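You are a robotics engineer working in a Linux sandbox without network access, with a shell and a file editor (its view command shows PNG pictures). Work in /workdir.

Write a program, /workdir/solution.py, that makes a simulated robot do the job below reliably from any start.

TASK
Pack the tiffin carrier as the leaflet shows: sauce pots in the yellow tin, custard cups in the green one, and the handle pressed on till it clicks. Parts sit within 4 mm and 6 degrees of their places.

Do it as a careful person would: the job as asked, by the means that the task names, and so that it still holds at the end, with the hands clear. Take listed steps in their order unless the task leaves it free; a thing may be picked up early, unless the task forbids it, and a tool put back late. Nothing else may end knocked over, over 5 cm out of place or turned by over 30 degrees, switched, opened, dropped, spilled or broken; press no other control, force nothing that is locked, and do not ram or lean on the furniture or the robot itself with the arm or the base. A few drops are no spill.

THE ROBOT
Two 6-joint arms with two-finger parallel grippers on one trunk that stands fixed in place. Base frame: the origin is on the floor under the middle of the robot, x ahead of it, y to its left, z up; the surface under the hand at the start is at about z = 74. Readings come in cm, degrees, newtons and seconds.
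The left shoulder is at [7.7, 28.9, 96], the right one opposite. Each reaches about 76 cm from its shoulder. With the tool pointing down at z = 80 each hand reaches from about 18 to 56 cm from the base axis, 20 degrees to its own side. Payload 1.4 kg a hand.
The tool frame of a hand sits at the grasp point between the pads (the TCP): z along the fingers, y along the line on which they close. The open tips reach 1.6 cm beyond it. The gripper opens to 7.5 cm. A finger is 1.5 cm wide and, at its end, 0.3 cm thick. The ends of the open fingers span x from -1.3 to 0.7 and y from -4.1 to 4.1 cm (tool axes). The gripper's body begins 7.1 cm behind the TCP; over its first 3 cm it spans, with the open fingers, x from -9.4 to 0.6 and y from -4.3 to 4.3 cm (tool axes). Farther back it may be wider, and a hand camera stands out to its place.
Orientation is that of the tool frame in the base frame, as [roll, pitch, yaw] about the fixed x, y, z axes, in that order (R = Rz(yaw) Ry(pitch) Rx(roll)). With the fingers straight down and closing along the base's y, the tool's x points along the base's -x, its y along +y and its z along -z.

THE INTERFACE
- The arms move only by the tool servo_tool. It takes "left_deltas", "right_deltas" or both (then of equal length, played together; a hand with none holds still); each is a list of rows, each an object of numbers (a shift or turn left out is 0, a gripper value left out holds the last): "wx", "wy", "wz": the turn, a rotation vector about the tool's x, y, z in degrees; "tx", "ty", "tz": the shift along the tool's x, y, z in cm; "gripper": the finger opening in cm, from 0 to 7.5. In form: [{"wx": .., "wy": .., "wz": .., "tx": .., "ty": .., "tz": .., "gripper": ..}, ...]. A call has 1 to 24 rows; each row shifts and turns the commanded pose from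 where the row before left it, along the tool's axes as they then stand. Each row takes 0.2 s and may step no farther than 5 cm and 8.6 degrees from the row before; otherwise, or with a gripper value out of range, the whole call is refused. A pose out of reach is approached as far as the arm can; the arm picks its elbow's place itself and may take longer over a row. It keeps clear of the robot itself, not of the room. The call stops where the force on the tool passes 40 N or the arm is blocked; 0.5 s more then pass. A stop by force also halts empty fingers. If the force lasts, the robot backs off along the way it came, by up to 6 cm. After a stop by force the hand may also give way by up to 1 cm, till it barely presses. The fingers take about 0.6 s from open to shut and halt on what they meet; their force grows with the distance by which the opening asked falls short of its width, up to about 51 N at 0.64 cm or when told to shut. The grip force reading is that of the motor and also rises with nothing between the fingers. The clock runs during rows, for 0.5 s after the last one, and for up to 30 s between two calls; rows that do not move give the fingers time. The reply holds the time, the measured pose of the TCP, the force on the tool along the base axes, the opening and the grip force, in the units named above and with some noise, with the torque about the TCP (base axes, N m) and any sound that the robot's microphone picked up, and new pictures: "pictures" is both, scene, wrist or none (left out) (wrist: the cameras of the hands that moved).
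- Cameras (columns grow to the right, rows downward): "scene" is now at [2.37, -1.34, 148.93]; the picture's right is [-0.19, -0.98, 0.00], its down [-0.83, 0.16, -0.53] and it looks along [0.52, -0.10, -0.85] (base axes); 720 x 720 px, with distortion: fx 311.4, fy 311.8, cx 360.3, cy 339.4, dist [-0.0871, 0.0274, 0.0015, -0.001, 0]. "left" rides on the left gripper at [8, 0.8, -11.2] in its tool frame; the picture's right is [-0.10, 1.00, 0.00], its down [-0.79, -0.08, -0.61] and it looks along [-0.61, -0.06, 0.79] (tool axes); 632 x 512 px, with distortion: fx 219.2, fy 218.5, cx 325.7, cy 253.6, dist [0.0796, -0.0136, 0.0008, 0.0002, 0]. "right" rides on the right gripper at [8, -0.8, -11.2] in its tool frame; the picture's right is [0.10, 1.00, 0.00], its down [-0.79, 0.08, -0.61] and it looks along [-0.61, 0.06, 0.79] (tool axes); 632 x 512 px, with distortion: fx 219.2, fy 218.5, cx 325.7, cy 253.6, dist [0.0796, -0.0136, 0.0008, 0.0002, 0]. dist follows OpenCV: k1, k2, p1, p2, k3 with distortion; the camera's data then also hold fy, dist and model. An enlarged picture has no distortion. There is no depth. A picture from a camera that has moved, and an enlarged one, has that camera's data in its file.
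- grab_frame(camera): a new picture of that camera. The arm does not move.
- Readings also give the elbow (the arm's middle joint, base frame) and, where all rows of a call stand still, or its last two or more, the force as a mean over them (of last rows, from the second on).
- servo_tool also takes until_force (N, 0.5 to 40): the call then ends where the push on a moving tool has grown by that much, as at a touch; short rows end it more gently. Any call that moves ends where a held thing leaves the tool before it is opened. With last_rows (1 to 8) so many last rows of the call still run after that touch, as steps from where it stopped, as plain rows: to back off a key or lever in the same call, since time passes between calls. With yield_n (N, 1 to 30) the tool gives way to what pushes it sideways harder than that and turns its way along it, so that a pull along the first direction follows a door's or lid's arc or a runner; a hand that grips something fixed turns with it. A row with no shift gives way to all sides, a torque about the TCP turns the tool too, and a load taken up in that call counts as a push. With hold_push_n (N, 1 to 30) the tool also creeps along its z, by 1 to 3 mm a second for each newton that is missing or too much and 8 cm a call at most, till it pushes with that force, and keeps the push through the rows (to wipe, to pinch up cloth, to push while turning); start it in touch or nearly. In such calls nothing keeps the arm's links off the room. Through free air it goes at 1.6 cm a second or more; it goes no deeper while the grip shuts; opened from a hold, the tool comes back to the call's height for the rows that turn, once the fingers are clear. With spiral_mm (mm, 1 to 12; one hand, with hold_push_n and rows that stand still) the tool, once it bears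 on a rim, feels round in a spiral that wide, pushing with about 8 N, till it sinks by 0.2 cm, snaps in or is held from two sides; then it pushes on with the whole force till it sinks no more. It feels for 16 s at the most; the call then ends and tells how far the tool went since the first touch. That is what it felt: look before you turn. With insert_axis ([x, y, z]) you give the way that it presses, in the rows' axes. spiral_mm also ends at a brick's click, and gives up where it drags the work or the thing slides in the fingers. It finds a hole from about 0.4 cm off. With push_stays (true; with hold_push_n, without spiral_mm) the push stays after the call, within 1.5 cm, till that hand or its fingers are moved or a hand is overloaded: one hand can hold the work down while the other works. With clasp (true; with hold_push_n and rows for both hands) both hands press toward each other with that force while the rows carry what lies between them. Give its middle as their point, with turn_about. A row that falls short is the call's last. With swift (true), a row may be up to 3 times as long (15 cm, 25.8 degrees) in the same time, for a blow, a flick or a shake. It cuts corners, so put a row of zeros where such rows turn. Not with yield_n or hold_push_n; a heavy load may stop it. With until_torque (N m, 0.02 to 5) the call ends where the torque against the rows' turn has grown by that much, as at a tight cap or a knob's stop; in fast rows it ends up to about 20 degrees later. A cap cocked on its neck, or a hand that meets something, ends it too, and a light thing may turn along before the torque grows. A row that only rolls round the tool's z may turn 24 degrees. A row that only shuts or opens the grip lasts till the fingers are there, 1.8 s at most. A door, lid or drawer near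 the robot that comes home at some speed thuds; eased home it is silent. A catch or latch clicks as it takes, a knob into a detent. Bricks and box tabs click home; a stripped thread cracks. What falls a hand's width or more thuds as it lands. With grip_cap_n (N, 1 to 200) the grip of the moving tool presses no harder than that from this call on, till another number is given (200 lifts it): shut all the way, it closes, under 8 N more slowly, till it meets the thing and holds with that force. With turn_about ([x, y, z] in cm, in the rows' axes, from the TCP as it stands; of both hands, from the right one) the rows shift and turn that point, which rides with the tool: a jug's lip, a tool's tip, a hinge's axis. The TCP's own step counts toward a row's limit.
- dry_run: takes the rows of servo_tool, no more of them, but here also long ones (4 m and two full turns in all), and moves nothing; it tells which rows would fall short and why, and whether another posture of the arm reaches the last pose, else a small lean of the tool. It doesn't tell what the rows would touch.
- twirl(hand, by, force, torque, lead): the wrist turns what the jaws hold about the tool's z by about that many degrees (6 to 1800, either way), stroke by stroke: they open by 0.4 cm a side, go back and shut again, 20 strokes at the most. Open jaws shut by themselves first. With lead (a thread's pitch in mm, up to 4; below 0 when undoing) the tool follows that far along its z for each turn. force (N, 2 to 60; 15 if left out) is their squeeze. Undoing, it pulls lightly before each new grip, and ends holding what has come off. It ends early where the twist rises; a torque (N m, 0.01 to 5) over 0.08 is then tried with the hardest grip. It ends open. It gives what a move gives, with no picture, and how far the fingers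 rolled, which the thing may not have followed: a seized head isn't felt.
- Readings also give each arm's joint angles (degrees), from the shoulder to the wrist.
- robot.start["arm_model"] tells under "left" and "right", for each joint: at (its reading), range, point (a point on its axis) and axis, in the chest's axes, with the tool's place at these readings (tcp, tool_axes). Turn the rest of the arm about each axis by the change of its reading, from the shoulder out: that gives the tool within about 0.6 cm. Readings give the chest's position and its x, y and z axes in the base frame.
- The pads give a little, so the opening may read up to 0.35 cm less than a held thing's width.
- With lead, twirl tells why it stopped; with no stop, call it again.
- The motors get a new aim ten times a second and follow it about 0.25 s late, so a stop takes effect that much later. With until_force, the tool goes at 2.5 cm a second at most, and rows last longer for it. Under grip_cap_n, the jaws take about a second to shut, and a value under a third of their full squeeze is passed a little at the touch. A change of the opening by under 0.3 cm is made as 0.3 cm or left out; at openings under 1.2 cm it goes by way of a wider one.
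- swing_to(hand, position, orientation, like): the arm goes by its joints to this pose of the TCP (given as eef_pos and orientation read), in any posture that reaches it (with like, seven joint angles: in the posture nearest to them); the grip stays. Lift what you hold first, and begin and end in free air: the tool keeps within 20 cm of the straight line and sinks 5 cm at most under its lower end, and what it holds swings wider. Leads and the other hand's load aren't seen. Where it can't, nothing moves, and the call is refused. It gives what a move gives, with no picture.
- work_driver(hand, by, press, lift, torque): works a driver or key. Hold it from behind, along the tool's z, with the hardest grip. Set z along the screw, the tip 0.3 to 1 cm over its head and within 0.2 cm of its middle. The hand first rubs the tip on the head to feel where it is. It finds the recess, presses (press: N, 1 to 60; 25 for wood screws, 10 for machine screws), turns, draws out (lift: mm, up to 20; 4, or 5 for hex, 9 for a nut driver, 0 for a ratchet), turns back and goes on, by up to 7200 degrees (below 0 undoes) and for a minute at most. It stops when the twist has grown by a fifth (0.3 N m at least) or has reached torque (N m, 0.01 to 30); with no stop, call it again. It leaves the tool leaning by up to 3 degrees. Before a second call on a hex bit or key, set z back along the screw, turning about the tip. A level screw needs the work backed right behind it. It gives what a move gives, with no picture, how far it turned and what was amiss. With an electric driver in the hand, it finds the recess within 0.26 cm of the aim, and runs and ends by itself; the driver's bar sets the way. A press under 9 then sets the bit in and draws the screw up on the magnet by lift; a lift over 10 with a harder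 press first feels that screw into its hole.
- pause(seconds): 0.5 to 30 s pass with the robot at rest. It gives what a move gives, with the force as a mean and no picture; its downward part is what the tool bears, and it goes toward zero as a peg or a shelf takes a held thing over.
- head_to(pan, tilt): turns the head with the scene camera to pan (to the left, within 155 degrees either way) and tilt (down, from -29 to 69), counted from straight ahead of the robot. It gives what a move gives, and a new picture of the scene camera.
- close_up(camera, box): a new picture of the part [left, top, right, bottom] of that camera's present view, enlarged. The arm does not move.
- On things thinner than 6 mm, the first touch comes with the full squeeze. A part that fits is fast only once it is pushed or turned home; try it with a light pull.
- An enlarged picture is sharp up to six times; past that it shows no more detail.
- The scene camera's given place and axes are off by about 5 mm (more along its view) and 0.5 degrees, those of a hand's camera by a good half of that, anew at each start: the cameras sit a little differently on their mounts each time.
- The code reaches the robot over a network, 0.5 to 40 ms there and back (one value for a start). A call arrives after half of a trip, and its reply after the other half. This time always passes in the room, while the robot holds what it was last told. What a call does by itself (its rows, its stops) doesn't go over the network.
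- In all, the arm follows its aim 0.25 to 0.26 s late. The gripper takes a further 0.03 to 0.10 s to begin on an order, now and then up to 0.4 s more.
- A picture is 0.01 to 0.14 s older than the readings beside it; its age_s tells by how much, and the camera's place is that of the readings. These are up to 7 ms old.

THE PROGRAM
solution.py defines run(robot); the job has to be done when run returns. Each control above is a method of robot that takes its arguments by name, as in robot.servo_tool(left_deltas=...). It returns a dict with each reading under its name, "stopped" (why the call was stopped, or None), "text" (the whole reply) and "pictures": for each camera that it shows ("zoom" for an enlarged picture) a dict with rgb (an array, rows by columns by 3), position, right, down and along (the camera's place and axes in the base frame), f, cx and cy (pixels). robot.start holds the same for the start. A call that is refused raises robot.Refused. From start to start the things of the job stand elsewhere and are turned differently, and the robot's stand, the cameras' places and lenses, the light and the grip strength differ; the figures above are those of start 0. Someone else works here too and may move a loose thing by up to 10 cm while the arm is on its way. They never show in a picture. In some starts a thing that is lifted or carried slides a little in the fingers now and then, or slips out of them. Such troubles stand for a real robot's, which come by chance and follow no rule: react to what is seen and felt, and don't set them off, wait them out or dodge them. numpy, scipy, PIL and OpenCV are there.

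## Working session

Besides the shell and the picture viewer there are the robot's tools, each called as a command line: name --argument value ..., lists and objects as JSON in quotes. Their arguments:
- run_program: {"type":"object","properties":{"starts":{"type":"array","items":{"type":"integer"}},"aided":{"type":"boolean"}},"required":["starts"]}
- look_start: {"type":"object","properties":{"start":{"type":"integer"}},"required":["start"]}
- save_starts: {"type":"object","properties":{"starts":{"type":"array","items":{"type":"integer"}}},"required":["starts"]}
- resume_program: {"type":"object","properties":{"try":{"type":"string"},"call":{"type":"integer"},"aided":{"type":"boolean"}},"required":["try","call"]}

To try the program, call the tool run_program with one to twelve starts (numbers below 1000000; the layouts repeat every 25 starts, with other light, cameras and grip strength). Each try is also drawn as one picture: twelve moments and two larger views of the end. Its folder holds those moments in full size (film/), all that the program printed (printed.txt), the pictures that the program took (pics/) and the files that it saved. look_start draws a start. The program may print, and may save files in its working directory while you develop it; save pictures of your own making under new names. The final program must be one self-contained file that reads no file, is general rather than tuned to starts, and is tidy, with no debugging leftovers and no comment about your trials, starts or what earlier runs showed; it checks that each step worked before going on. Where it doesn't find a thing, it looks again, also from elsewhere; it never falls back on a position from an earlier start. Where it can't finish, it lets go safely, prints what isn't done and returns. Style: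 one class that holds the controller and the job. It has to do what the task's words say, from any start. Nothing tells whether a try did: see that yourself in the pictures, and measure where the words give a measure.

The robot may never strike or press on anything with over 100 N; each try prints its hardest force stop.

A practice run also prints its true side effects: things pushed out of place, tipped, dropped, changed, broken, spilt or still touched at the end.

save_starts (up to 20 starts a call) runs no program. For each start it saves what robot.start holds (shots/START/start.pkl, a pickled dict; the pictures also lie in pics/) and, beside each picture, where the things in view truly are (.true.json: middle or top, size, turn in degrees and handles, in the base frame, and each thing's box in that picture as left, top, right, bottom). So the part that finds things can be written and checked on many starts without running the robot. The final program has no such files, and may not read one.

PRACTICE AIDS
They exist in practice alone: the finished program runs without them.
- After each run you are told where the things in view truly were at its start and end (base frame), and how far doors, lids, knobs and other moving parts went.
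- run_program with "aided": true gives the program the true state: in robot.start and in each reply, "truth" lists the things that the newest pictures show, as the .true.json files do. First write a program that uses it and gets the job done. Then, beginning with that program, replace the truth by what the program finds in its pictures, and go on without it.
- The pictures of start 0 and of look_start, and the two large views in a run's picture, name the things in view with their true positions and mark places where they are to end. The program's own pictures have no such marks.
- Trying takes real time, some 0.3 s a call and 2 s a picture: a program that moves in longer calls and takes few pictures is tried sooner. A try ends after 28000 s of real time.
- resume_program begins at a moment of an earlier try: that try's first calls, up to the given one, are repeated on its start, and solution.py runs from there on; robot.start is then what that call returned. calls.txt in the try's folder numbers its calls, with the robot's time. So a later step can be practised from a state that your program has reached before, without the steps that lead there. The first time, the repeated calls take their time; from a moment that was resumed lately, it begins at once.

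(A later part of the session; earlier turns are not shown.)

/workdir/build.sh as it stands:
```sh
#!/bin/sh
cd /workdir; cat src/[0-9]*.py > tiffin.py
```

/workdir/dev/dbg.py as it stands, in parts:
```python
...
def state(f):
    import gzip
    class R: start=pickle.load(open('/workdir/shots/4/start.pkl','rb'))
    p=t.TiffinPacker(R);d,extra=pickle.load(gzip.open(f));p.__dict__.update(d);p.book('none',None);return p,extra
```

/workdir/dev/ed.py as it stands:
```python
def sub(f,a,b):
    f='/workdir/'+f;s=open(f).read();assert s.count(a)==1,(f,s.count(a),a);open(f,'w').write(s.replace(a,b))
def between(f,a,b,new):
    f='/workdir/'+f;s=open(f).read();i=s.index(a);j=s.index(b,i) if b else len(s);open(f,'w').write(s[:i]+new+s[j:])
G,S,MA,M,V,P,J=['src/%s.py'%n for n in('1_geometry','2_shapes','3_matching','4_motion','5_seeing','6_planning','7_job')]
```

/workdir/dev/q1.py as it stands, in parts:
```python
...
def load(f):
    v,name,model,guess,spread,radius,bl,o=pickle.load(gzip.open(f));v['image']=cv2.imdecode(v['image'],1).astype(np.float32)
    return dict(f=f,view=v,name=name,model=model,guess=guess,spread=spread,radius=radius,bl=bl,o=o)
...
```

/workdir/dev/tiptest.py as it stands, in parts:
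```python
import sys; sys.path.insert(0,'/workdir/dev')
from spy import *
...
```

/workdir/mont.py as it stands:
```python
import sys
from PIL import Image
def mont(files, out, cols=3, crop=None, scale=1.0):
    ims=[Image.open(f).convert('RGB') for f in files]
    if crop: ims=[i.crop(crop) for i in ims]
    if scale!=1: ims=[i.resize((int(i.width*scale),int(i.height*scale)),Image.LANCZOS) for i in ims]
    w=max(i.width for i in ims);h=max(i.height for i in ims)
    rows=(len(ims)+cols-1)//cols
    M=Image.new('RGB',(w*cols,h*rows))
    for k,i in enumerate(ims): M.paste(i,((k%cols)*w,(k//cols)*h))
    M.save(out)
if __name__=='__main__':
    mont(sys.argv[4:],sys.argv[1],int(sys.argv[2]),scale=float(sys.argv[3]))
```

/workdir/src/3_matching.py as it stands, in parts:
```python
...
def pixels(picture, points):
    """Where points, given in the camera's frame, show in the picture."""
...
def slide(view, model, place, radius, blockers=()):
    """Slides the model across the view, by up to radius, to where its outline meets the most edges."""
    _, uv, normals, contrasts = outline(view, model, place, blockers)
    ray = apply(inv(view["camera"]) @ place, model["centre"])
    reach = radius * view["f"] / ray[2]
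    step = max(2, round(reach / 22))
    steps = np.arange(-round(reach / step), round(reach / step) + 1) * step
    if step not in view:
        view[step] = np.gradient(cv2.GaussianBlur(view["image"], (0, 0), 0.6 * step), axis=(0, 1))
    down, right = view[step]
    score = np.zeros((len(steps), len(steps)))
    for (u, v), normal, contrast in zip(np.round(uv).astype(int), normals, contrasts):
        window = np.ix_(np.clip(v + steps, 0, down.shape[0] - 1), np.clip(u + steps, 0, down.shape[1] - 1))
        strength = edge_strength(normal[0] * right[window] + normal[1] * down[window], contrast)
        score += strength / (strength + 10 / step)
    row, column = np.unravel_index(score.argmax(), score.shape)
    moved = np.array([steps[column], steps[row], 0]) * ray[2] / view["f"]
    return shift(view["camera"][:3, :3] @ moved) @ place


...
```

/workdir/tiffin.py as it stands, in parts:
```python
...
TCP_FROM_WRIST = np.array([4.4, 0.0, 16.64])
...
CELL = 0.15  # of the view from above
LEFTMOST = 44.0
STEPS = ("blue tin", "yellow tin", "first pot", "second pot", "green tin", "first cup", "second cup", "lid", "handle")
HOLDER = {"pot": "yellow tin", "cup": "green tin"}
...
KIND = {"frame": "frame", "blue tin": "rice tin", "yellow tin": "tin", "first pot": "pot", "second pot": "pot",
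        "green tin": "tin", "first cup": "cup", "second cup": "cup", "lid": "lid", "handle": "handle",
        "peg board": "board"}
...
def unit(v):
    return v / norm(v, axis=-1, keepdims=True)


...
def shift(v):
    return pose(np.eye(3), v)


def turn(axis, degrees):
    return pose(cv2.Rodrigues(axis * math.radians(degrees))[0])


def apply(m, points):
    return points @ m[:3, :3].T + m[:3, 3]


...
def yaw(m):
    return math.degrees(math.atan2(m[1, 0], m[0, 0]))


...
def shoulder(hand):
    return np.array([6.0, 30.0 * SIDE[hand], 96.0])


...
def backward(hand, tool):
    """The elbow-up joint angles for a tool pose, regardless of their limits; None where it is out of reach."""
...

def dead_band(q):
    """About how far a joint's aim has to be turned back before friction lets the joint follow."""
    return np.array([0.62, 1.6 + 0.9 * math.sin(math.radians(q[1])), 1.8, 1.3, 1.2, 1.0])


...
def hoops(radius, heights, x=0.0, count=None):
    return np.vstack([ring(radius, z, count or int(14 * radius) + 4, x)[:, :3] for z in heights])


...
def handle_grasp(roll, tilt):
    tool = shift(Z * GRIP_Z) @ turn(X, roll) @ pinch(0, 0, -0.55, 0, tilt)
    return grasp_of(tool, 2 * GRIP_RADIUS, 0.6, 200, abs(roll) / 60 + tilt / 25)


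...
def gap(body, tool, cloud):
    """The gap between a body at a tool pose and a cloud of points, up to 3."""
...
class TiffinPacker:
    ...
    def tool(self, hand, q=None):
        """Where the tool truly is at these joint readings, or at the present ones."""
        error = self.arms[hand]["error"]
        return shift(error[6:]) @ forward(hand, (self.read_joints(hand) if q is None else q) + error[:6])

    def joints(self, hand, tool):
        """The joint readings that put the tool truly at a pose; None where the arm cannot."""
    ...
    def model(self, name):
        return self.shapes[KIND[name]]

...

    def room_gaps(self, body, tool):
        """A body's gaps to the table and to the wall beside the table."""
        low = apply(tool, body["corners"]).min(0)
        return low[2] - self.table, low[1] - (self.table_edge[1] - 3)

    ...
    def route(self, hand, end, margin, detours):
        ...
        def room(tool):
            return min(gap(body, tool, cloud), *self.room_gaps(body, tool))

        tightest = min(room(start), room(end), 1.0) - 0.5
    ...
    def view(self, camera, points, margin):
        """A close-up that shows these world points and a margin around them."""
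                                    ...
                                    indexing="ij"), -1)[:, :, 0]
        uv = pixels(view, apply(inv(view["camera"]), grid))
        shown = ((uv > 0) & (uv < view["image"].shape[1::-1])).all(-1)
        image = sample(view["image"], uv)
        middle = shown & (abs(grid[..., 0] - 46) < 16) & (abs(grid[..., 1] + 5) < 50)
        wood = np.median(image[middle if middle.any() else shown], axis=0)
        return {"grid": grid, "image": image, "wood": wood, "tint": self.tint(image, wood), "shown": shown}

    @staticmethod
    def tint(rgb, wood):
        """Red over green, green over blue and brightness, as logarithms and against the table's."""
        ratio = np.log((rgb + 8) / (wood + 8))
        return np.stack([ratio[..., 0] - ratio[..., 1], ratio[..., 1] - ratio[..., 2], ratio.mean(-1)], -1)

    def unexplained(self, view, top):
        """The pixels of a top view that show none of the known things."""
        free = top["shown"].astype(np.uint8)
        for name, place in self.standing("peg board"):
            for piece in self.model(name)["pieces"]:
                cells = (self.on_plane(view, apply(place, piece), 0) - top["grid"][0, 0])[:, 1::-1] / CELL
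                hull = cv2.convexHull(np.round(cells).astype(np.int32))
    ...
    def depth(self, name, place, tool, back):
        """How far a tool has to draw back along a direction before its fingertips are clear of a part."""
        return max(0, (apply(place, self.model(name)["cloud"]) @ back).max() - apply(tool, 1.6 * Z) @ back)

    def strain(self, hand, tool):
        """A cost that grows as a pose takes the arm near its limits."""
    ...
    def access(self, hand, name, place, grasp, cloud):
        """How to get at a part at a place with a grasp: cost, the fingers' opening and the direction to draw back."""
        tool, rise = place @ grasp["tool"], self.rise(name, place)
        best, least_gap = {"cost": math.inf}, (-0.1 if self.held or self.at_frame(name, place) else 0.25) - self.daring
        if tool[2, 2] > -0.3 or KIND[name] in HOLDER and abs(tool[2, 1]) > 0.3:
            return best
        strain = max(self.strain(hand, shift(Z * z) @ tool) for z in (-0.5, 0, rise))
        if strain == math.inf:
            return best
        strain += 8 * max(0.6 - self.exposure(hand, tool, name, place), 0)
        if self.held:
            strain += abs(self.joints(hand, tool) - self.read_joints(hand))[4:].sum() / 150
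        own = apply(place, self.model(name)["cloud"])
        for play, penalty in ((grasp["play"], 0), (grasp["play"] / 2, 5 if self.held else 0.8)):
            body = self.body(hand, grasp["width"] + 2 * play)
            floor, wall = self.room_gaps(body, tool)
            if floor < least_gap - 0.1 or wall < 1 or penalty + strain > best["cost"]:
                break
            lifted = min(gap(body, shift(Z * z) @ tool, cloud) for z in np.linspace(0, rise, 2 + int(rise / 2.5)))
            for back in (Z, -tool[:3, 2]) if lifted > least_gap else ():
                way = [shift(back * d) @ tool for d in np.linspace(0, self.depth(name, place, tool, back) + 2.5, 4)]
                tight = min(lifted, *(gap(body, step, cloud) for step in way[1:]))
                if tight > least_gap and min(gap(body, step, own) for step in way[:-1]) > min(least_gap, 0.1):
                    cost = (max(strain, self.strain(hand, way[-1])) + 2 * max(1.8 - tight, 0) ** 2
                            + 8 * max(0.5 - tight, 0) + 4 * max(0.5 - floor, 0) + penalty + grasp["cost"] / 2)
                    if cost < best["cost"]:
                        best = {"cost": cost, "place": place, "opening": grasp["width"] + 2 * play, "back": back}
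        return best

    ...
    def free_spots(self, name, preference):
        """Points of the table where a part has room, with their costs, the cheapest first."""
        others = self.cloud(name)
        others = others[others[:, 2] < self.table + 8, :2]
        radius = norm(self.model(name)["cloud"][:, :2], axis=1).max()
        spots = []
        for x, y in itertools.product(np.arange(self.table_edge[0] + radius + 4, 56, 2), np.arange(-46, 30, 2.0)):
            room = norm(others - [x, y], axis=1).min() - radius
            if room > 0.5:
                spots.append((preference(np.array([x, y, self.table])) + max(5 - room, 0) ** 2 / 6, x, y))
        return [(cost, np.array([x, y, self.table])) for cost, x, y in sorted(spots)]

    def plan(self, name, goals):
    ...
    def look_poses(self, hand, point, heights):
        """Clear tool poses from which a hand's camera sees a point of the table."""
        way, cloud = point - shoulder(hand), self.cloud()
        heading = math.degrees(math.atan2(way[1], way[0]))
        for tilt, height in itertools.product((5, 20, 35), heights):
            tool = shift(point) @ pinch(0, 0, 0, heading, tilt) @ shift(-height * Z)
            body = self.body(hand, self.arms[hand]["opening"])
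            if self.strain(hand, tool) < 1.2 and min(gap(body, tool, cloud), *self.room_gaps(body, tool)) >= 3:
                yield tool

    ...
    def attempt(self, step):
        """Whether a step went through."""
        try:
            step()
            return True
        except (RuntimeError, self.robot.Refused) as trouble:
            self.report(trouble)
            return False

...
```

run_program --starts '[29]' --aided true

```text
start 29: the program ran to its end; ended at 32 s after 27 calls; force stops 0; side effects: none; picture: runs/030_start29/film.png
truly, at the start (base frame, cm): carrier frame middle [46.9, -10.3, 82.8], turned -89.0 degrees; blue tin middle [37.0, 9.6, 76.5], turned 168.0 degrees; yellow tin middle [31.2, -10.1, 76.5], turned 78.0 degrees; green tin middle [39.0, -29.0, 76.5], turned -90.0 degrees; sauce pot middle [54.9, 8.6, 75.4], turned -6.0 degrees; sauce pot middle [51.4, 20.6, 75.4], turned -91.0 degrees; custard cup middle [33.6, -42.6, 75.3], turned 132.0 degrees; custard cup middle [35.3, -50.8, 75.3], turned -77.0 degrees; cream lid middle [62.8, -10.5, 75.6], turned -23.0 degrees; carrier handle middle [61.2, -37.5, 75.7], turned -45.0 degrees
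truly, at the end (base frame, cm): carrier frame middle [46.9, -10.3, 82.8], turned -89.0 degrees; blue tin middle [37.0, 9.6, 76.5], turned 168.0 degrees; yellow tin middle [31.2, -10.1, 76.5], turned 78.0 degrees; green tin middle [39.0, -29.0, 76.5], turned -90.0 degrees; sauce pot middle [54.9, 8.6, 75.4], turned -6.0 degrees; sauce pot middle [51.4, 20.6, 75.4], turned -91.0 degrees; custard cup middle [33.6, -42.6, 75.3], turned 132.0 degrees; custard cup middle [35.3, -50.8, 75.3], turned -77.0 degrees; cream lid middle [62.8, -10.5, 75.6], turned -23.0 degrees; carrier handle middle [61.2, -37.5, 75.7], turned -45.0 degrees
no 90 80 0
no 90 80 90
no 45 0 0
no 45 0 90
```

```bash
cd /workdir; python3 mont.py /tmp/m.png 2 1 runs/030_start29/hand0.png runs/030_start29/hand1.png
```

```text
(no output)
```

View /tmp/m.png

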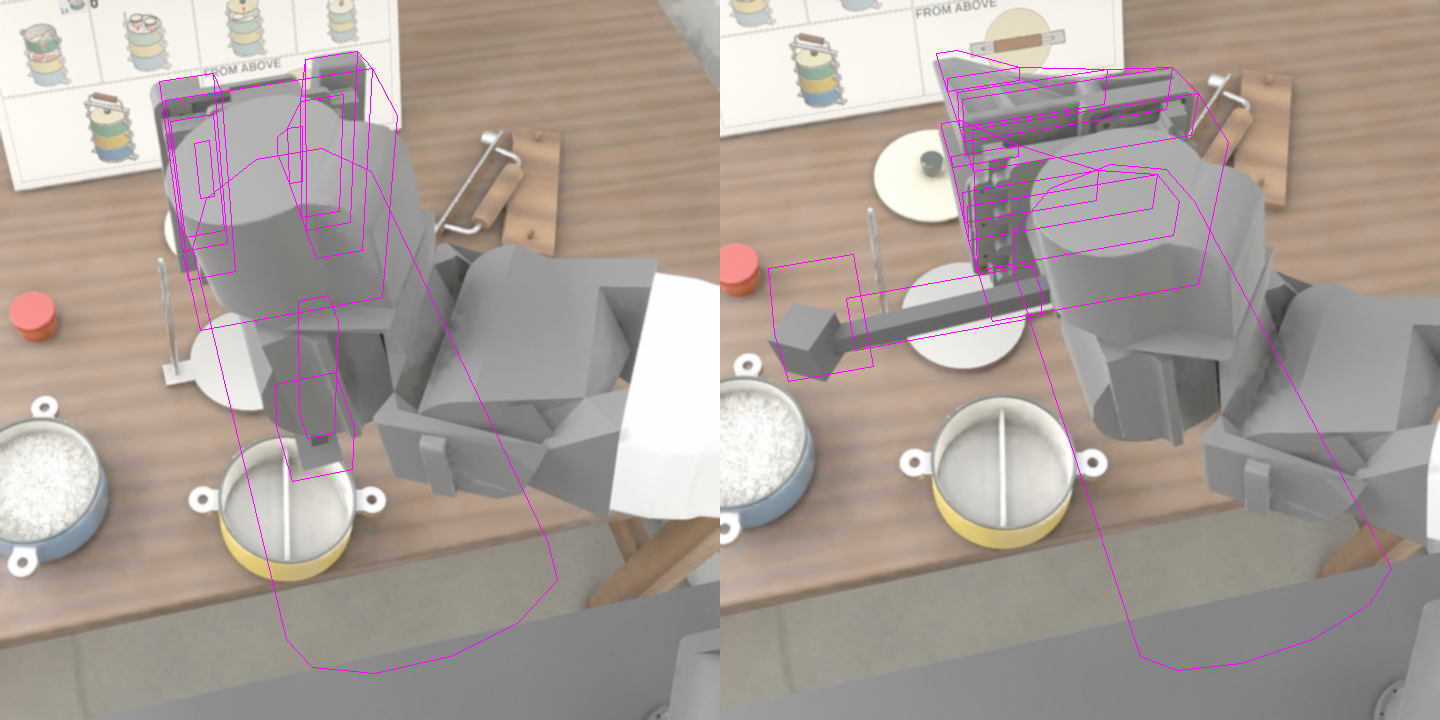

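```bash
cd /workdir; cat > dev/g2.py <<'E'
from dbg import *
out=pickle.load(open('/workdir/runs/030_start29/hands.pkl','rb'));ims=[]
for v,T in out:
    q=t.backward('right',T);W=T@t.shift(-t.TCP_FROM_WRIST)@t.turn(t.Z,-q[5])
    print(q.round(0),W.round(2))
    im=(255*(v['image'].clip(0,255)/255.)**.5).astype(np.uint8).copy()
    for h,col in((4,(255,0,0)),(6,(0,255,0)),(8,(0,0,255))):
        P=t.apply(W@t.turn(t.Y,-90),t.hoops(3.2,[h]));uv=t.pixels(v,t.apply(t.inv(v['camera']),P));cv2.polylines(im,[uv.astype(np.int32)],True,col,1)
    ims.append(im)
cv2.imwrite('/tmp/m.png',np.hstack(ims)[...,::-1])
E
python3 dev/g2.py
```

```text
[ 57. -18. 121.   6. 146.  15.] [[ -0.17  -0.05   0.98  20.31]
 [ -0.26   0.96  -0.    -8.09]
 [ -0.95  -0.26  -0.18 119.24]
 [  0.     0.     0.     1.  ]]
[ 52. -27. 136.  -4. 141. 102.] [[ -0.16  -0.04   0.99  19.55]
 [ -0.21   0.98   0.   -12.39]
 [ -0.96  -0.21  -0.17 115.02]
 [  0.     0.     0.     1.  ]]
```

View /tmp/m.png

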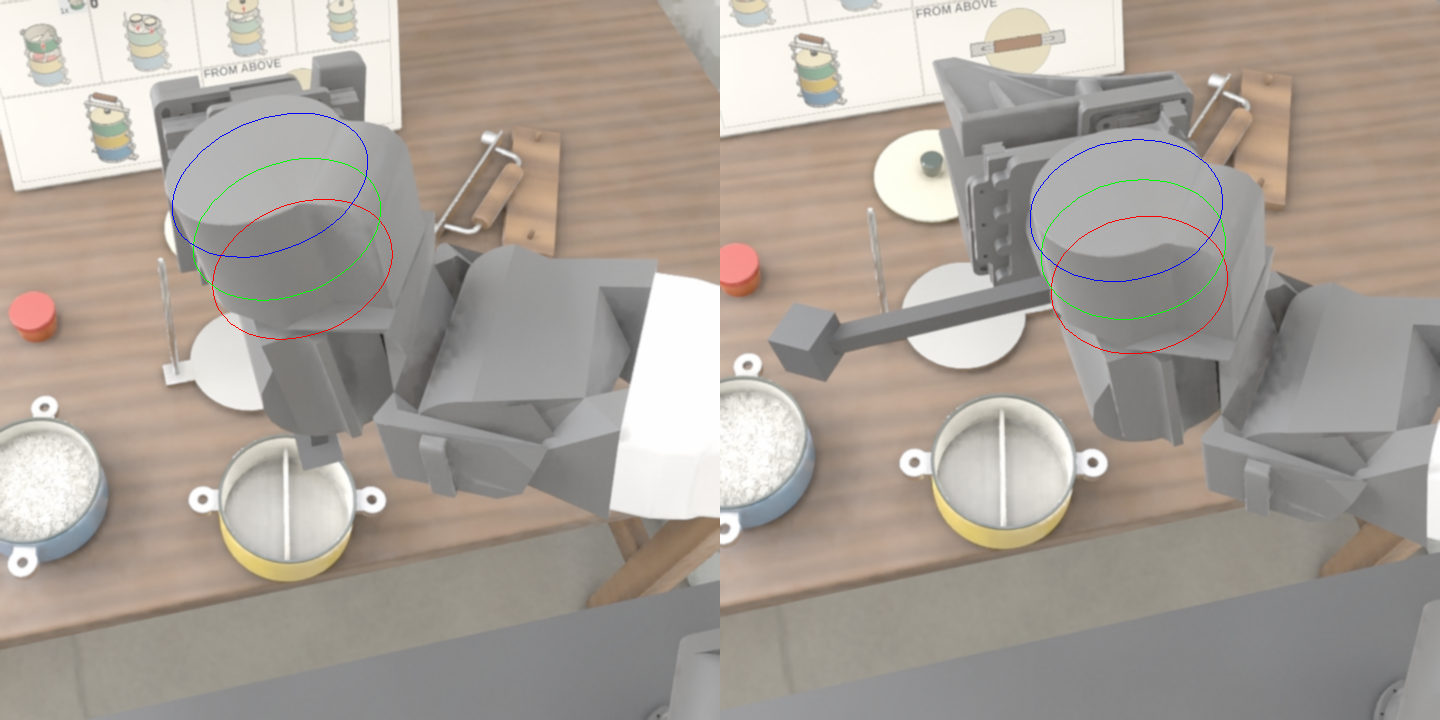

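```bash
cd /workdir; cat > dev/g3.py <<'E'
from dbg import *
import sys
p,(name,goals)=state(sys.argv[1])
print('daring',p.daring,'frame',p.places['frame'][:3,3],t.yaw(p.places['frame']),'handle',p.places['handle'].round(2))
hand=sys.argv[2] if len(sys.argv)>2 else 'right'
cloud=p.cloud(name)
for roll in (-90,-80,-70,-60,-50,50,60,70,80,90,105):
  for tilt in (0,15,30):
    g=t.handle_grasp(roll,tilt);s=''
    for tag,pl in (('take',p.places[name]),('leave',goals[0])):
      for a in (0,180):
        place=pl@t.turn(t.Z,a);tool=place@g['tool']
        if tool[2,2]>-.1: continue
        q=p.joints(hand,tool)
        if q is None: continue
        body=p.body(hand,3.2)
        s+=' | %s z%.2f q%s st%.1f floor%.2f gap%.2f c%.1f'%(tag,tool[2,2],q.round(0).astype(int).tolist(),p.strain(hand,tool),p.room_gaps(body,tool)[0],t.gap(body,tool,cloud),p.access(hand,name,place,g,cloud)['cost'])
    if 'take' in s and 'leave' in s: print(roll,tilt,s)
E
python3 dev/g3.py runs/029_start29/s522_handle.pkz
```

```text
daring 0.0 frame [ 45.75 -10.97  74.56] -64.11506321003097 handle [[  0.71   0.03  -0.71  43.85]
 [ -0.71   0.03  -0.71 -29.99]
 [  0.     1.     0.04  75.44]
 [  0.     0.     0.     1.  ]]
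-80 0  | take z-0.99 q[-14, 38, 109, 27, 81, 33] st0.1 floor0.29 gap3.00 c1.5 | leave z-0.17 q[33, 13, 152, -68, 95, -88] st1.1 floor18.32 gap1.85 cinf
-80 15  | take z-0.96 q[-10, 29, 124, 9, 90, 37] st0.0 floor0.29 gap3.00 c1.8 | leave z-0.17 q[23, 12, 154, -68, 70, -90] st1.3 floor18.28 gap1.84 cinf
-80 30  | take z-0.86 q[-4, 24, 137, -10, 102, 40] st0.2 floor0.30 gap3.00 c2.3 | leave z-0.15 q[13, 13, 151, -65, 46, -92] st1.6 floor18.13 gap1.80 cinf
-70 0  | take z-0.95 q[-18, 36, 115, 19, 72, 29] st0.1 floor-0.01 gap3.00 cinf | leave z-0.34 q[33, 5, 147, -43, 95, -87] st0.7 floor19.18 gap1.63 c1.8
-70 15  | take z-0.92 q[-14, 27, 131, -2, 81, 35] st0.1 floor-0.01 gap3.00 cinf | leave z-0.33 q[23, 2, 148, -42, 70, -90] st0.9 floor19.18 gap1.63 c2.4
-70 30  | take z-0.82 q[-9, 23, 144, -22, 93, 40] st0.4 floor-0.01 gap3.00 cinf | leave z-0.30 q[14, 5, 145, -39, 47, -95] st1.2 floor19.18 gap1.59 cinf
-60 0  | take z-0.89 q[-22, 35, 120, 11, 62, 27] st0.2 floor-0.28 gap3.00 cinf | leave z-0.50 q[33, 1, 138, -21, 94, -86] st0.4 floor19.23 gap1.58 c1.1
-60 15  | take z-0.86 q[-19, 27, 136, -12, 71, 35] st0.2 floor-0.28 gap3.00 cinf | leave z-0.48 q[23, -1, 139, -20, 71, -91] st0.5 floor19.23 gap1.56 c1.7
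-60 30  | take z-0.77 q[-14, 24, 149, -35, 83, 41] st0.7 floor-0.28 gap3.00 cinf | leave z-0.43 q[14, 2, 137, -16, 48, -97] st0.9 floor19.23 gap1.38 c2.6
-50 0  | take z-0.79 q[-26, 37, 124, 3, 52, 24] st0.4 floor-0.51 gap3.00 cinf | leave z-0.64 q[32, 2, 128, -2, 93, -85] st0.3 floor19.34 gap1.64 c0.7
-50 15  | take z-0.77 q[-24, 30, 140, -23, 61, 35] st0.5 floor-0.50 gap3.00 cinf | leave z-0.62 q[23, 0, 129, 0, 71, -91] st0.4 floor19.34 gap1.54 c1.3
-50 30  | take z-0.69 q[-19, 30, 153, -50, 73, 43] st1.0 floor-0.50 gap3.00 cinf | leave z-0.56 q[15, 3, 126, 4, 50, -98] st0.8 floor19.34 gap1.46 c2.3
```

```bash
cd /workdir; grep -n "tool\[2, 2\]" src_bak026/*.py; cp -r src src_bak029; cat > /tmp/e.py <<'E'
import sys; sys.path.insert(0,'/workdir/dev')
from ed import *
sub(G,'LEFTMOST = 44.0','LEFTMOST = 47.0')
sub(G,'''def dead_band(q):''','''def motor_gap(hand, tool, cloud):
    """The gap between a cloud of points and the wrist's motor, which stands out on the arm's outer side."""
    wrist = apply(tool, -TCP_FROM_WRIST)
    outward = unit(np.cross(tool[:3, 2], np.cross(Z, wrist - shoulder(hand))))
    return norm(cloud - (wrist + 6 * outward), axis=1).min(initial=math.inf) - 5


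def dead_band(q):''')
sub(MA,'''    ray = apply(inv(view["camera"]) @ place, model["centre"])
''','''    if not len(uv):
        return place
    ray = apply(inv(view["camera"]) @ place, model["centre"])
''')
sub(MA,'''    reach = radius * view["f"] / ray[2]
    step = max''','''    reach = radius * view["f"] / max(ray[2], 1)
    step = max''')
sub(M,'''            return min(gap(body, tool, cloud), *self.room_gaps(body, tool))
''','''            return min(self.clearance(hand, body, tool, cloud), *self.room_gaps(body, tool))
''')
sub(M,'''    def room_gaps(self, body, tool):''','''    @staticmethod
    def clearance(hand, body, tool, cloud):
        return min(gap(body, tool, cloud), motor_gap(hand, tool, cloud))

    def room_gaps(self, body, tool):''')
sub(J,'''            if self.strain(hand, tool) < 1.2 and min(gap(body, tool, cloud), *self.room_gaps(body, tool)) >= 3:
''','''            room = min(self.clearance(hand, body, tool, cloud), *self.room_gaps(body, tool))
            if self.strain(hand, tool) < 1.2 and room >= 3:
''')
sub(P,'''        if tool[2, 2] > -0.3 or KIND[name] in HOLDER and abs(tool[2, 1]) > 0.3:
            return best
''','''        level_jaws = abs(tool[2, 1]) < 0.35
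        if tool[2, 2] > 0.1 or KIND[name] in HOLDER and (tool[2, 2] > -0.3 or not level_jaws):
            return best
''')
between(P,'''            lifted = min(gap(body''','''                    cost = (max(strain''','''            lifted = min(self.clearance(hand, body, shift(Z * z) @ tool, cloud)
                         for z in np.linspace(0, rise, 2 + int(rise / 2.5)))
            for back in [Z] * int(level_jaws) + [-tool[:3, 2]] if lifted > least_gap else ():
                way = [shift(back * d) @ tool for d in np.linspace(0, self.depth(name, place, tool, back) + 2.5, 5)]
                tight = min(lifted, *(self.clearance(hand, body, step, cloud) for step in way[1:]))
                if tight > least_gap and min(gap(body, step, own) for step in way[:-1]) > 0.05:
''')
sub(P,'''            if room > 0.5:
                spots.append((preference(np.array([x, y, self.table])) + max(5 - room, 0) ** 2 / 6, x, y))
''','''            if room > 0.5:
                crowding = max(5 - room, 0) ** 2 / 6 + max(18 - norm(tall - [x, y]), 0) ** 2 / 16
                spots.append((preference(np.array([x, y, self.table])) + crowding, x, y))
''')
sub(P,'''        spots = []
''','''        tall, spots = self.places.get("frame", np.eye(4))[:2, 3], []
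''')
sub(J,'except (RuntimeError, self.robot.Refused) as','except (RuntimeError, ValueError, self.robot.Refused) as')
E
python3 /tmp/e.py; ./build.sh; python3 dev/g3.py runs/029_start29/s522_handle.pkz | head -12; ./ctx 029_start56 500 575 | grep -v "scene frame" | cut -c1-130 | tail -52
```

```text
daring 0.0 frame [ 45.75 -10.97  74.56] -64.11506321003097 handle [[  0.71   0.03  -0.71  43.85]
 [ -0.71   0.03  -0.71 -29.99]
 [  0.     1.     0.04  75.44]
 [  0.     0.     0.     1.  ]]
-80 0  | take z-0.99 q[-14, 38, 109, 27, 81, 33] st0.1 floor0.29 gap3.00 c1.5 | leave z-0.17 q[33, 13, 152, -68, 95, -88] st1.1 floor18.32 gap1.85 c2.5
-80 15  | take z-0.96 q[-10, 29, 124, 9, 90, 37] st0.0 floor0.29 gap3.00 c1.8 | leave z-0.17 q[23, 12, 154, -68, 70, -90] st1.3 floor18.28 gap1.84 cinf
-80 30  | take z-0.86 q[-4, 24, 137, -10, 102, 40] st0.2 floor0.30 gap3.00 c2.3 | leave z-0.15 q[13, 13, 151, -65, 46, -92] st1.6 floor18.13 gap1.80 c4.1
-70 0  | take z-0.95 q[-18, 36, 115, 19, 72, 29] st0.1 floor-0.01 gap3.00 cinf | leave z-0.34 q[33, 5, 147, -43, 95, -87] st0.7 floor19.18 gap1.63 c1.8
-70 15  | take z-0.92 q[-14, 27, 131, -2, 81, 35] st0.1 floor-0.01 gap3.00 cinf | leave z-0.33 q[23, 2, 148, -42, 70, -90] st0.9 floor19.18 gap1.63 c2.4
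-70 30  | take z-0.82 q[-9, 23, 144, -22, 93, 40] st0.4 floor-0.01 gap3.00 cinf | leave z-0.30 q[14, 5, 145, -39, 47, -95] st1.2 floor19.18 gap1.59 c3.1
-60 0  | take z-0.89 q[-22, 35, 120, 11, 62, 27] st0.2 floor-0.28 gap3.00 cinf | leave z-0.50 q[33, 1, 138, -21, 94, -86] st0.4 floor19.23 gap1.58 c1.1
-60 15  | take z-0.86 q[-19, 27, 136, -12, 71, 35] st0.2 floor-0.28 gap3.00 cinf | leave z-0.48 q[23, -1, 139, -20, 71, -91] st0.5 floor19.23 gap1.56 c1.7
522 642s fit#220 scene lid q0.86 d [-0.07 -0.08 0.01 0. 0.07 -0.01] [-0. -0.2 -0.4]
522 642s PACKED lid [0.09 0.19 14.12] lean 0.1 true [([-0.03, -0.1, 15.7], 0)]
522 642s TROUBLE no grasp brings the handle to its place
524 642s SURVEY missing [] table 73.57 handle [-0.1 -0.2 -0.4] -1; frame [0. -0.2 -0.4] -0
525 642s fit#222 scene lid q0.84 d [-0.07 -0.08 0.01 0.01 0.07 -0.01] [-0. -0.2 -0.4]
525 642s PACKED lid [0.09 0.19 14.12] lean 0.1 true [([-0.03, -0.1, 15.7], 0)]
525 642s PLAN handle right grasp [-0.2 -1. 5.1] lean 19 direct [47.3 -17.9 90. ] yaw 106 cost 3.3 2.5s
527 658s travel right [41.8 -59. 79.6] rest [0.6 -0.6 0.3 -0.4 -0.7 0.2] q [-32. 39. 97. 26. 99. -61.]
528 658s fit#223 hand handle q0.68 d [0.03 0.03 0.2 -0.9 0.26 0.36] 
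531 661s settle 3 from [0.66 -0.52 -1.56 -0.78 -0.41 0.56] to [-0.12 0.06 0.11 0.33 0.22 -0.05]
532 661s fit#224 hand handle q0.64 d [-0.05 0.04 0.03 -0.29 -0.02 -0.15] 
533 663s straight rest [0.16 -0.12 -0.05 -0.26 -0.17 0.38] open 3.21 grip 0.2
534 663s fit#225 hand handle q0.65 d [-0.01 0.03 -0.01 -0.17 0.09 -0.16] 
535 664s settle 1 from [0.15 -0.09 -0.46 -0.29 -0.12 0.34] to [0.14 -0.05 -0.04 -0.3 -0.33 -0.06]
537 668s straight rest [0.09 -0.2 0.41 -0.6 -0.56 0.01] open 1.89 grip 59.9
538 668s fit#226 hand handle q0.65 d [-0.06 0.01 -0.12 -0.9 1.34 -1.06] 
540 678s travel right [46.1 -17.9 97.7] rest [0.1 0.2 -0.2 0.2 -0.1 0.4] q [9. -9. 150. -35. 86. 84.]
542 678s fit#228 hand handle q0.78 d [0.05 -0.05 0. -0.67 0.89 -0.68] 
543 678s fit#229 hand frame q0.64 d [-0.19 0.4 -0.06 0.66 0.4 0.18] 
543 678s fit#230 scene handle q0.81 d [-0.19 0.01 -0.13 0.15 -0.44 -0.29] [-0.1 -0.1 -0.7] 0
543 678s MISS [-0.05 0.56 -0. ] [0.23 0.63 -0.33] z 18.9
544 680s settle 1 from [0.07 0.43 -0.17 1.56 -0.18 1.26] to [-0.04 0.06 -0.12 0.86 -0.37 0.48]
546 680s fit#232 hand handle q0.73 d [-0.03 -0. 0.01 -0.09 -0.05 -0.17] 
547 680s fit#233 hand frame q0.64 d [0.18 -0.02 0.11 0.02 -0.92 -0.32] 
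547 680s fit#234 scene handle q0.82 d [-0.13 -0.04 0.26 0.14 -0.7 -0.48] [-0.1 -0.3 -0.3] -0
547 680s MISS [-0.02 0.16 0.07] [0.08 0.18 -0.04] z 18.9
549 680s fit#236 hand handle q0.73 d [-0.02 0. 0.01 -0.21 0.06 -0.28] 
550 680s fit#237 hand frame q0.64 d [0.04 -0.04 -0.05 0.09 -0.42 -0.33] 
550 680s fit#238 scene handle q0.77 d [-0.17 0.07 0.25 -0.09 -0.82 -0.41] [-0.1 -0.2 -0.3] -0
550 680s MISS [-0.02 0.14 -0.73] [0.07 0.16 -0.84] z 18.1
556 689s settle 6 from [-0.06 0.07 -0.81 0.77 -0.94 0.39] to [-0.12 -0.05 -0.04 1.05 -2. -0.24]
559 689s fit#240 hand frame q0.63 d [0.05 -0.07 -0.07 0.05 -0.3 -0.01] 
559 689s fit#241 scene handle q0.86 d [-0.13 0.02 0.19 0.02 -0.87 -0.51] [-0. -0.1 -0.5] 1
559 689s MISS [0.09 0.01 0.02] [0.02 -0.01 -0.07] z 18.1
560 691s straight rest [0.04 0.11 -0.31 0.31 -0.05 0.19] open 1.86 grip 59.6
561 692s straight rest [-0.05 0.01 0.09 -0.07 -0.12 0.01] open 1.86 grip 59.4
564 692s fit#243 hand frame q0.60 d [0.03 -0.21 -0.06 0.13 -0.16 -0.32] 
564 692s fit#244 scene handle q0.79 d [-0.09 0.01 0.12 -0.21 -1.13 -0.21] [-0. -0.2 -0.5] 1
564 692s MISS [0.04 -0.03 0.08] [0. -0.04 0.03] z 16.5
566 696s straight rest [-0.05 0.05 -0.26 -0.08 0.6 -0.04] open 3.16 grip 0.0
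568 703s travel right [22. -44.8 106.5] rest [-0.2 0.1 0.4 -1.3 -0.6 -0.1] q [-45. -13. 94. 82. 89. -0.]
570 703s SURVEY missing [] table 73.57 frame [0. -0.2 1.9] -0
571 703s fit#246 scene handle q0.29 d [-1.07 1.2 -0.01 0.45 -3.88 0.9 ] [-3.1 2.5 1.5] 9
571 703s fit#247 scene handle q0.32 d [-0.22 0.93 -1.1 -1.16 -3.52 -0.02] [-2.3 2.2 0.4] 8
571 703s TROUBLE the handle is not in the carrier
573 703s SURVEY missing ['handle'] table 73.57 frame [0. -0.2 -0.4] -0
574 703s fit#248 scene handle q0.27 d [-0.82 1.13 -0.01 -0.08 1.89 1.39] [-2.8 2.4 1.5] 9
574 703s fit#249 scene handle q0.31 d [-0.82 1.1 -0.56 -8.37 -6.1 2.76] [-2.8 2.4 1. ] 10
574 703s fit#251 scene lid q0.62 d [-0.11 -0.08 0. -0.1 0.78 -0. ] [-0.1 -0.2 -0.4]
574 703s PACKED lid [0.1 0.23 14.12] lean 0.8 true [([-0.03, -0.1, 15.7], 0)]
574 703s SEARCH handle
575 712s travel right [49.2 -20. 99.7] rest [0.3 -0.1 -1. -0.3 1.3 0.1] q [14. 27. 63. 66. 90. -2.]
```

```bash
cd /workdir; for d in runs/02[6-9]_start*; do echo "== $d"; awk '/PLAN/{n=$4" "$5; g=$0} /MISS/{prev=cur; cur=$0; if(st){ print "  ",n,"|",prev2,"|",r,"|",$0; st=0}} /straight rest/{ if(cur!="" && (n~/tin|handle/) && last~/MISS/){st=1; r=$0; prev2=cur}} {if($0!~/err [rl]/) last=$0}' $d/log.txt | sed 's/ *[0-9]* *[0-9]*s *MISS//g; s/ *[0-9]* *[0-9]*s *straight rest//; s/open.*grip [0-9.]*//; s/  */ /g; s/\[ /[/g' | grep -v "z 0.8$\|z 5.3$\|z 9.8$" | awk -F'|' '{split($3,a," "); print $1,$2,"|",a[1],a[2],a[3],"|",$4}' | grep "handle" | cut -c1-170; done 2>/dev/null | head -70
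```

```text
== runs/026_start10
== runs/026_start11
== runs/026_start12
== runs/026_start4
== runs/026_start6
== runs/026_start9
== runs/027_start31
 handle left   [0.03 -0.01 -0.02] [-0.06 -0.05 0.1 ] z 18.1  | [0.05 0.02 -0.76 |  [-0.13 0.12 -0.69] [-0.12 0.12 -0.87] z 16.5
 handle left   [-0.13 0.12 -0.69] [-0.12 0.12 -0.87] z 16.5  | [-0.03 0.09 1.88 |  [-0.01 0.11 1.03] [0.09 0.14 1.35] z 18.1
 handle left   [-0.03 -0.04 0.03] [-0.04 -0.04 -0.02] z 18.1  | [0.11 0.01 -0.72 |  [-0.04 0.14 -0.33] [-0.11 0.11 -0.65] z 16.5
== runs/027_start35
 handle right   [-0.03 0.03 -0.11] [-0.02 0.05 -0.02] z 18.1  | [-0.01 -0.01 0.06 |  [0.07 -0.02 0.09] [0.06 -0.02 0. ] z 16.5
== runs/027_start37
 handle right   [-0.08 -0.01 0.22] [-0.01 0.05 -0.26] z 18.1  | [0.07 0.14 -0.14 |  [0.09 0.01 -0.14] [0.12 0.03 -0.13] z 16.5
== runs/027_start4
== runs/028_start28
== runs/028_start29
== runs/029_start29
 handle right   [-0.1 0.01 0.11] [-0.04 0.04 0.04] z 18.1  | [-0.35 -0.11 -1.22 |  [-0.74 -0.36 -0.44] [-0.84 -0.41 -0.6 ] z 16.5
 handle right   [-0.74 -0.36 -0.44] [-0.84 -0.41 -0.6 ] z 16.5  | [0.4 0.12 1.04 |  [-0.27 -0.37 0.27] [-0.08 -0.27 0.12] z 18.1
 handle right   [-0.08 -0.1 0.03] [0.02 -0.05 0.04] z 18.1  | [-0.34 -0.12 -1.22 |  [-0.43 -0.19 -0.34] [-0.78 -0.36 -0.42] z 16.5
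 handle right   [-0.43 -0.19 -0.34] [-0.78 -0.36 -0.42] z 16.5  | [0.42 0.26 0.95 |  [-0.26 -0.19 0.28] [-0.01 -0.07 0.2 ] z 18.1
 handle right   [-0.12 -0.04 -0.03] [-0.07 -0.02 -0.07] z 18.1  | [-0.35 -0.09 -1.08 |  [-0.66 -0.22 -1.23] [-0.76 -0.27 -1.34] z 16.5
 handle right   [-0.66 -0.22 -1.23] [-0.76 -0.27 -1.34] z 16.5  | [0.44 0.12 1.28 |  [0.01 -0.05 0.43] [0.15 0.02 0.63] z 18.9
 handle right   [0.12 0.15 -0.01] [0.15 0.16 -0.05] z 18.1  | [-0.11 -0.16 -0.91 |  [-0.41 -0.21 -1.04] [-0.47 -0.23 -1.08] z 16.5
 handle right   [-0.41 -0.21 -1.04] [-0.47 -0.23 -1.08] z 16.5  | [0.25 0.13 1.37 |  [-0.12 -0.01 0.35] [-0.11 -0.01 0.41] z 18.1
 handle right   [-0.01 0.06 0.06] [-0.04 0.05 0.04] z 18.1  | [0.04 -0.16 -0.72 |  [-0.36 -0.28 -0.85] [-0.31 -0.26 -0.82] z 16.5
 handle right   [-0.36 -0.28 -0.85] [-0.31 -0.26 -0.82] z 16.5  | [0.41 0.31 1.8 |  [0.18 -0.03 0.74] [0.27 0.01 0.85] z 18.1
 handle right   [0.06 0.01 0.19] [-0.04 -0.03 0.05] z 18.1  | [-0.09 -0.04 -0.83 |  [-0.35 -0.23 -0.86] [-0.38 -0.24 -0.98] z 16.5
 handle right   [-0.35 -0.23 -0.86] [-0.38 -0.24 -0.98] z 16.5  | [0.43 0.19 1.65 |  [0.01 -0.17 0.8 ] [0.09 -0.13 0.86] z 18.9
 handle right   [0.19 -0.06 -0.06] [0.23 -0.04 -0.09] z 18.1  | [-0.12 -0.08 -1. |  [-0.49 -0.2 -1.05] [-0.57 -0.23 -1.12] z 16.5
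 handle right   [-0.49 -0.2 -1.05] [-0.57 -0.23 -1.12] z 16.5  | [0.39 0.18 1.44 |  [0.07 0. 0.57] [0.06 0. 0.62] z 18.1
 handle right   [0.03 -0.1 -0.11] [-0. -0.11 0.1 ] z 18.1  | [-0.03 -0.23 -1.02 |  [-0.55 -0.43 -1.27] [-0.6 -0.45 -1.28] z 16.5
 handle right   [-0.55 -0.43 -1.27] [-0.6 -0.45 -1.28] z 16.5  | [0.3 0.13 1.25 |  [0.24 -0.13 0.29] [-0.08 -0.28 0.36] z 18.1
 handle right   [-0.1 -0.11 0.08] [-0.01 -0.07 -0.01] z 18.1  | [-0.04 -0.09 -0.96 |  [-0.53 -0.24 -1.2 ] [-0.57 -0.26 -1.19] z 16.5
 handle right   [-0.53 -0.24 -1.2 ] [-0.57 -0.26 -1.19] z 16.5  | [0.28 0.09 1.29 |  [0.02 0.06 0.65] [0.07 0.08 0.49] z 18.9
 handle right   [0.11 0.03 0.1 ] [0.11 0.03 0.14] z 18.1  | [0.07 0.05 0.03 |  [0.11 -0.06 0.04] [0.11 -0.06 0.01] z 16.5
 handle right   [0.11 -0.06 0.04] [0.11 -0.06 0.01] z 16.5  | [0.14 0.08 0.39 |  [0.28 0.15 0.11] [0.19 0.11 0.18] z 18.9
 handle right   [0.03 0.08 0.15] [0.02 0.07 0.05] z 18.1  | [-0.14 -0.11 -0.89 |  [-0.65 -0.26 -0.82] [-0.68 -0.28 -0.89] z 16.5
 handle right   [-0.65 -0.26 -0.82] [-0.68 -0.28 -0.89] z 16.5  | [0.5 0.13 1.75 |  [0.11 -0.06 0.83] [0.13 -0.05 0.91] z 18.1
 handle right   [0.04 -0.05 -0.02] [-0.04 -0.09 0.02] z 18.1  | [0.12 -0.09 -0.59 |  [0. -0.21 -0.91] [0.35 -0.04 -0.68] z 16.5
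 handle right   [0. -0.21 -0.91] [0.35 -0.04 -0.68] z 16.5  | [0.18 0.11 1.17 |  [0.15 -0.02 0.39] [0.18 -0.01 0.68] z 18.1
 handle right   [-0.06 -0.07 -0.08] [-0.06 -0.07 -0.11] z 18.1  | [-0.15 -0.01 -0.91 |  [-0.57 -0.31 -0.95] [-0.61 -0.33 -0.97] z 16.5
== runs/029_start33
 handle right   [0.07 0.07 0.09] [0.09 0.08 0.03] z 18.1  | [-0.01 -0.05 -0.04 |  [0.03 -0.05 -0.03] [0.09 -0.01 -0.05] z 16.5
== runs/029_start4
 handle right   [0.02 -0.02 0.04] [0.08 0.01 -0.09] z 18.1  | [-0.05 0.05 0.05 |  [0.09 0.06 0.06] [-0. 0.01 0.07] z 16.5
== runs/029_start54
 handle right   [0.06 0.01 0.06] [0.02 -0.01 -0.08] z 18.1  | [-0. -0.07 -0.78 |  [-0.26 -0.18 -0.77] [-0.25 -0.18 -0.82] z 16.5
 handle right   [-0.26 -0.18 -0.77] [-0.25 -0.18 -0.82] z 16.5  | [0.39 0.14 1.47 |  [0.15 0.1 0.52] [0.21 0.13 0.58] z 18.1
 handle right   [0.04 -0.11 0.08] [0.09 -0.09 0.28] z 18.1  | [0.09 0.07 0.08 |  [0.09 -0.06 0.02] [0.19 -0.01 0.1 ] z 16.5
== runs/029_start56
 handle right   [0.09 0.01 0.02] [0.02 -0.01 -0.07] z 18.1  | [0.04 0.11 -0.31 |  [0.04 -0.03 0.08] [0. -0.04 0.03] z 16.5
== runs/029_start62
 handle right   [-0.13 0.02 -0.02] [-0.05 0.07 0. ] z 18.1  | [0.08 -0.07 0.02 |  [0.08 -0.03 0.01] [0.02 -0.07 0. ] z 16.5
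```

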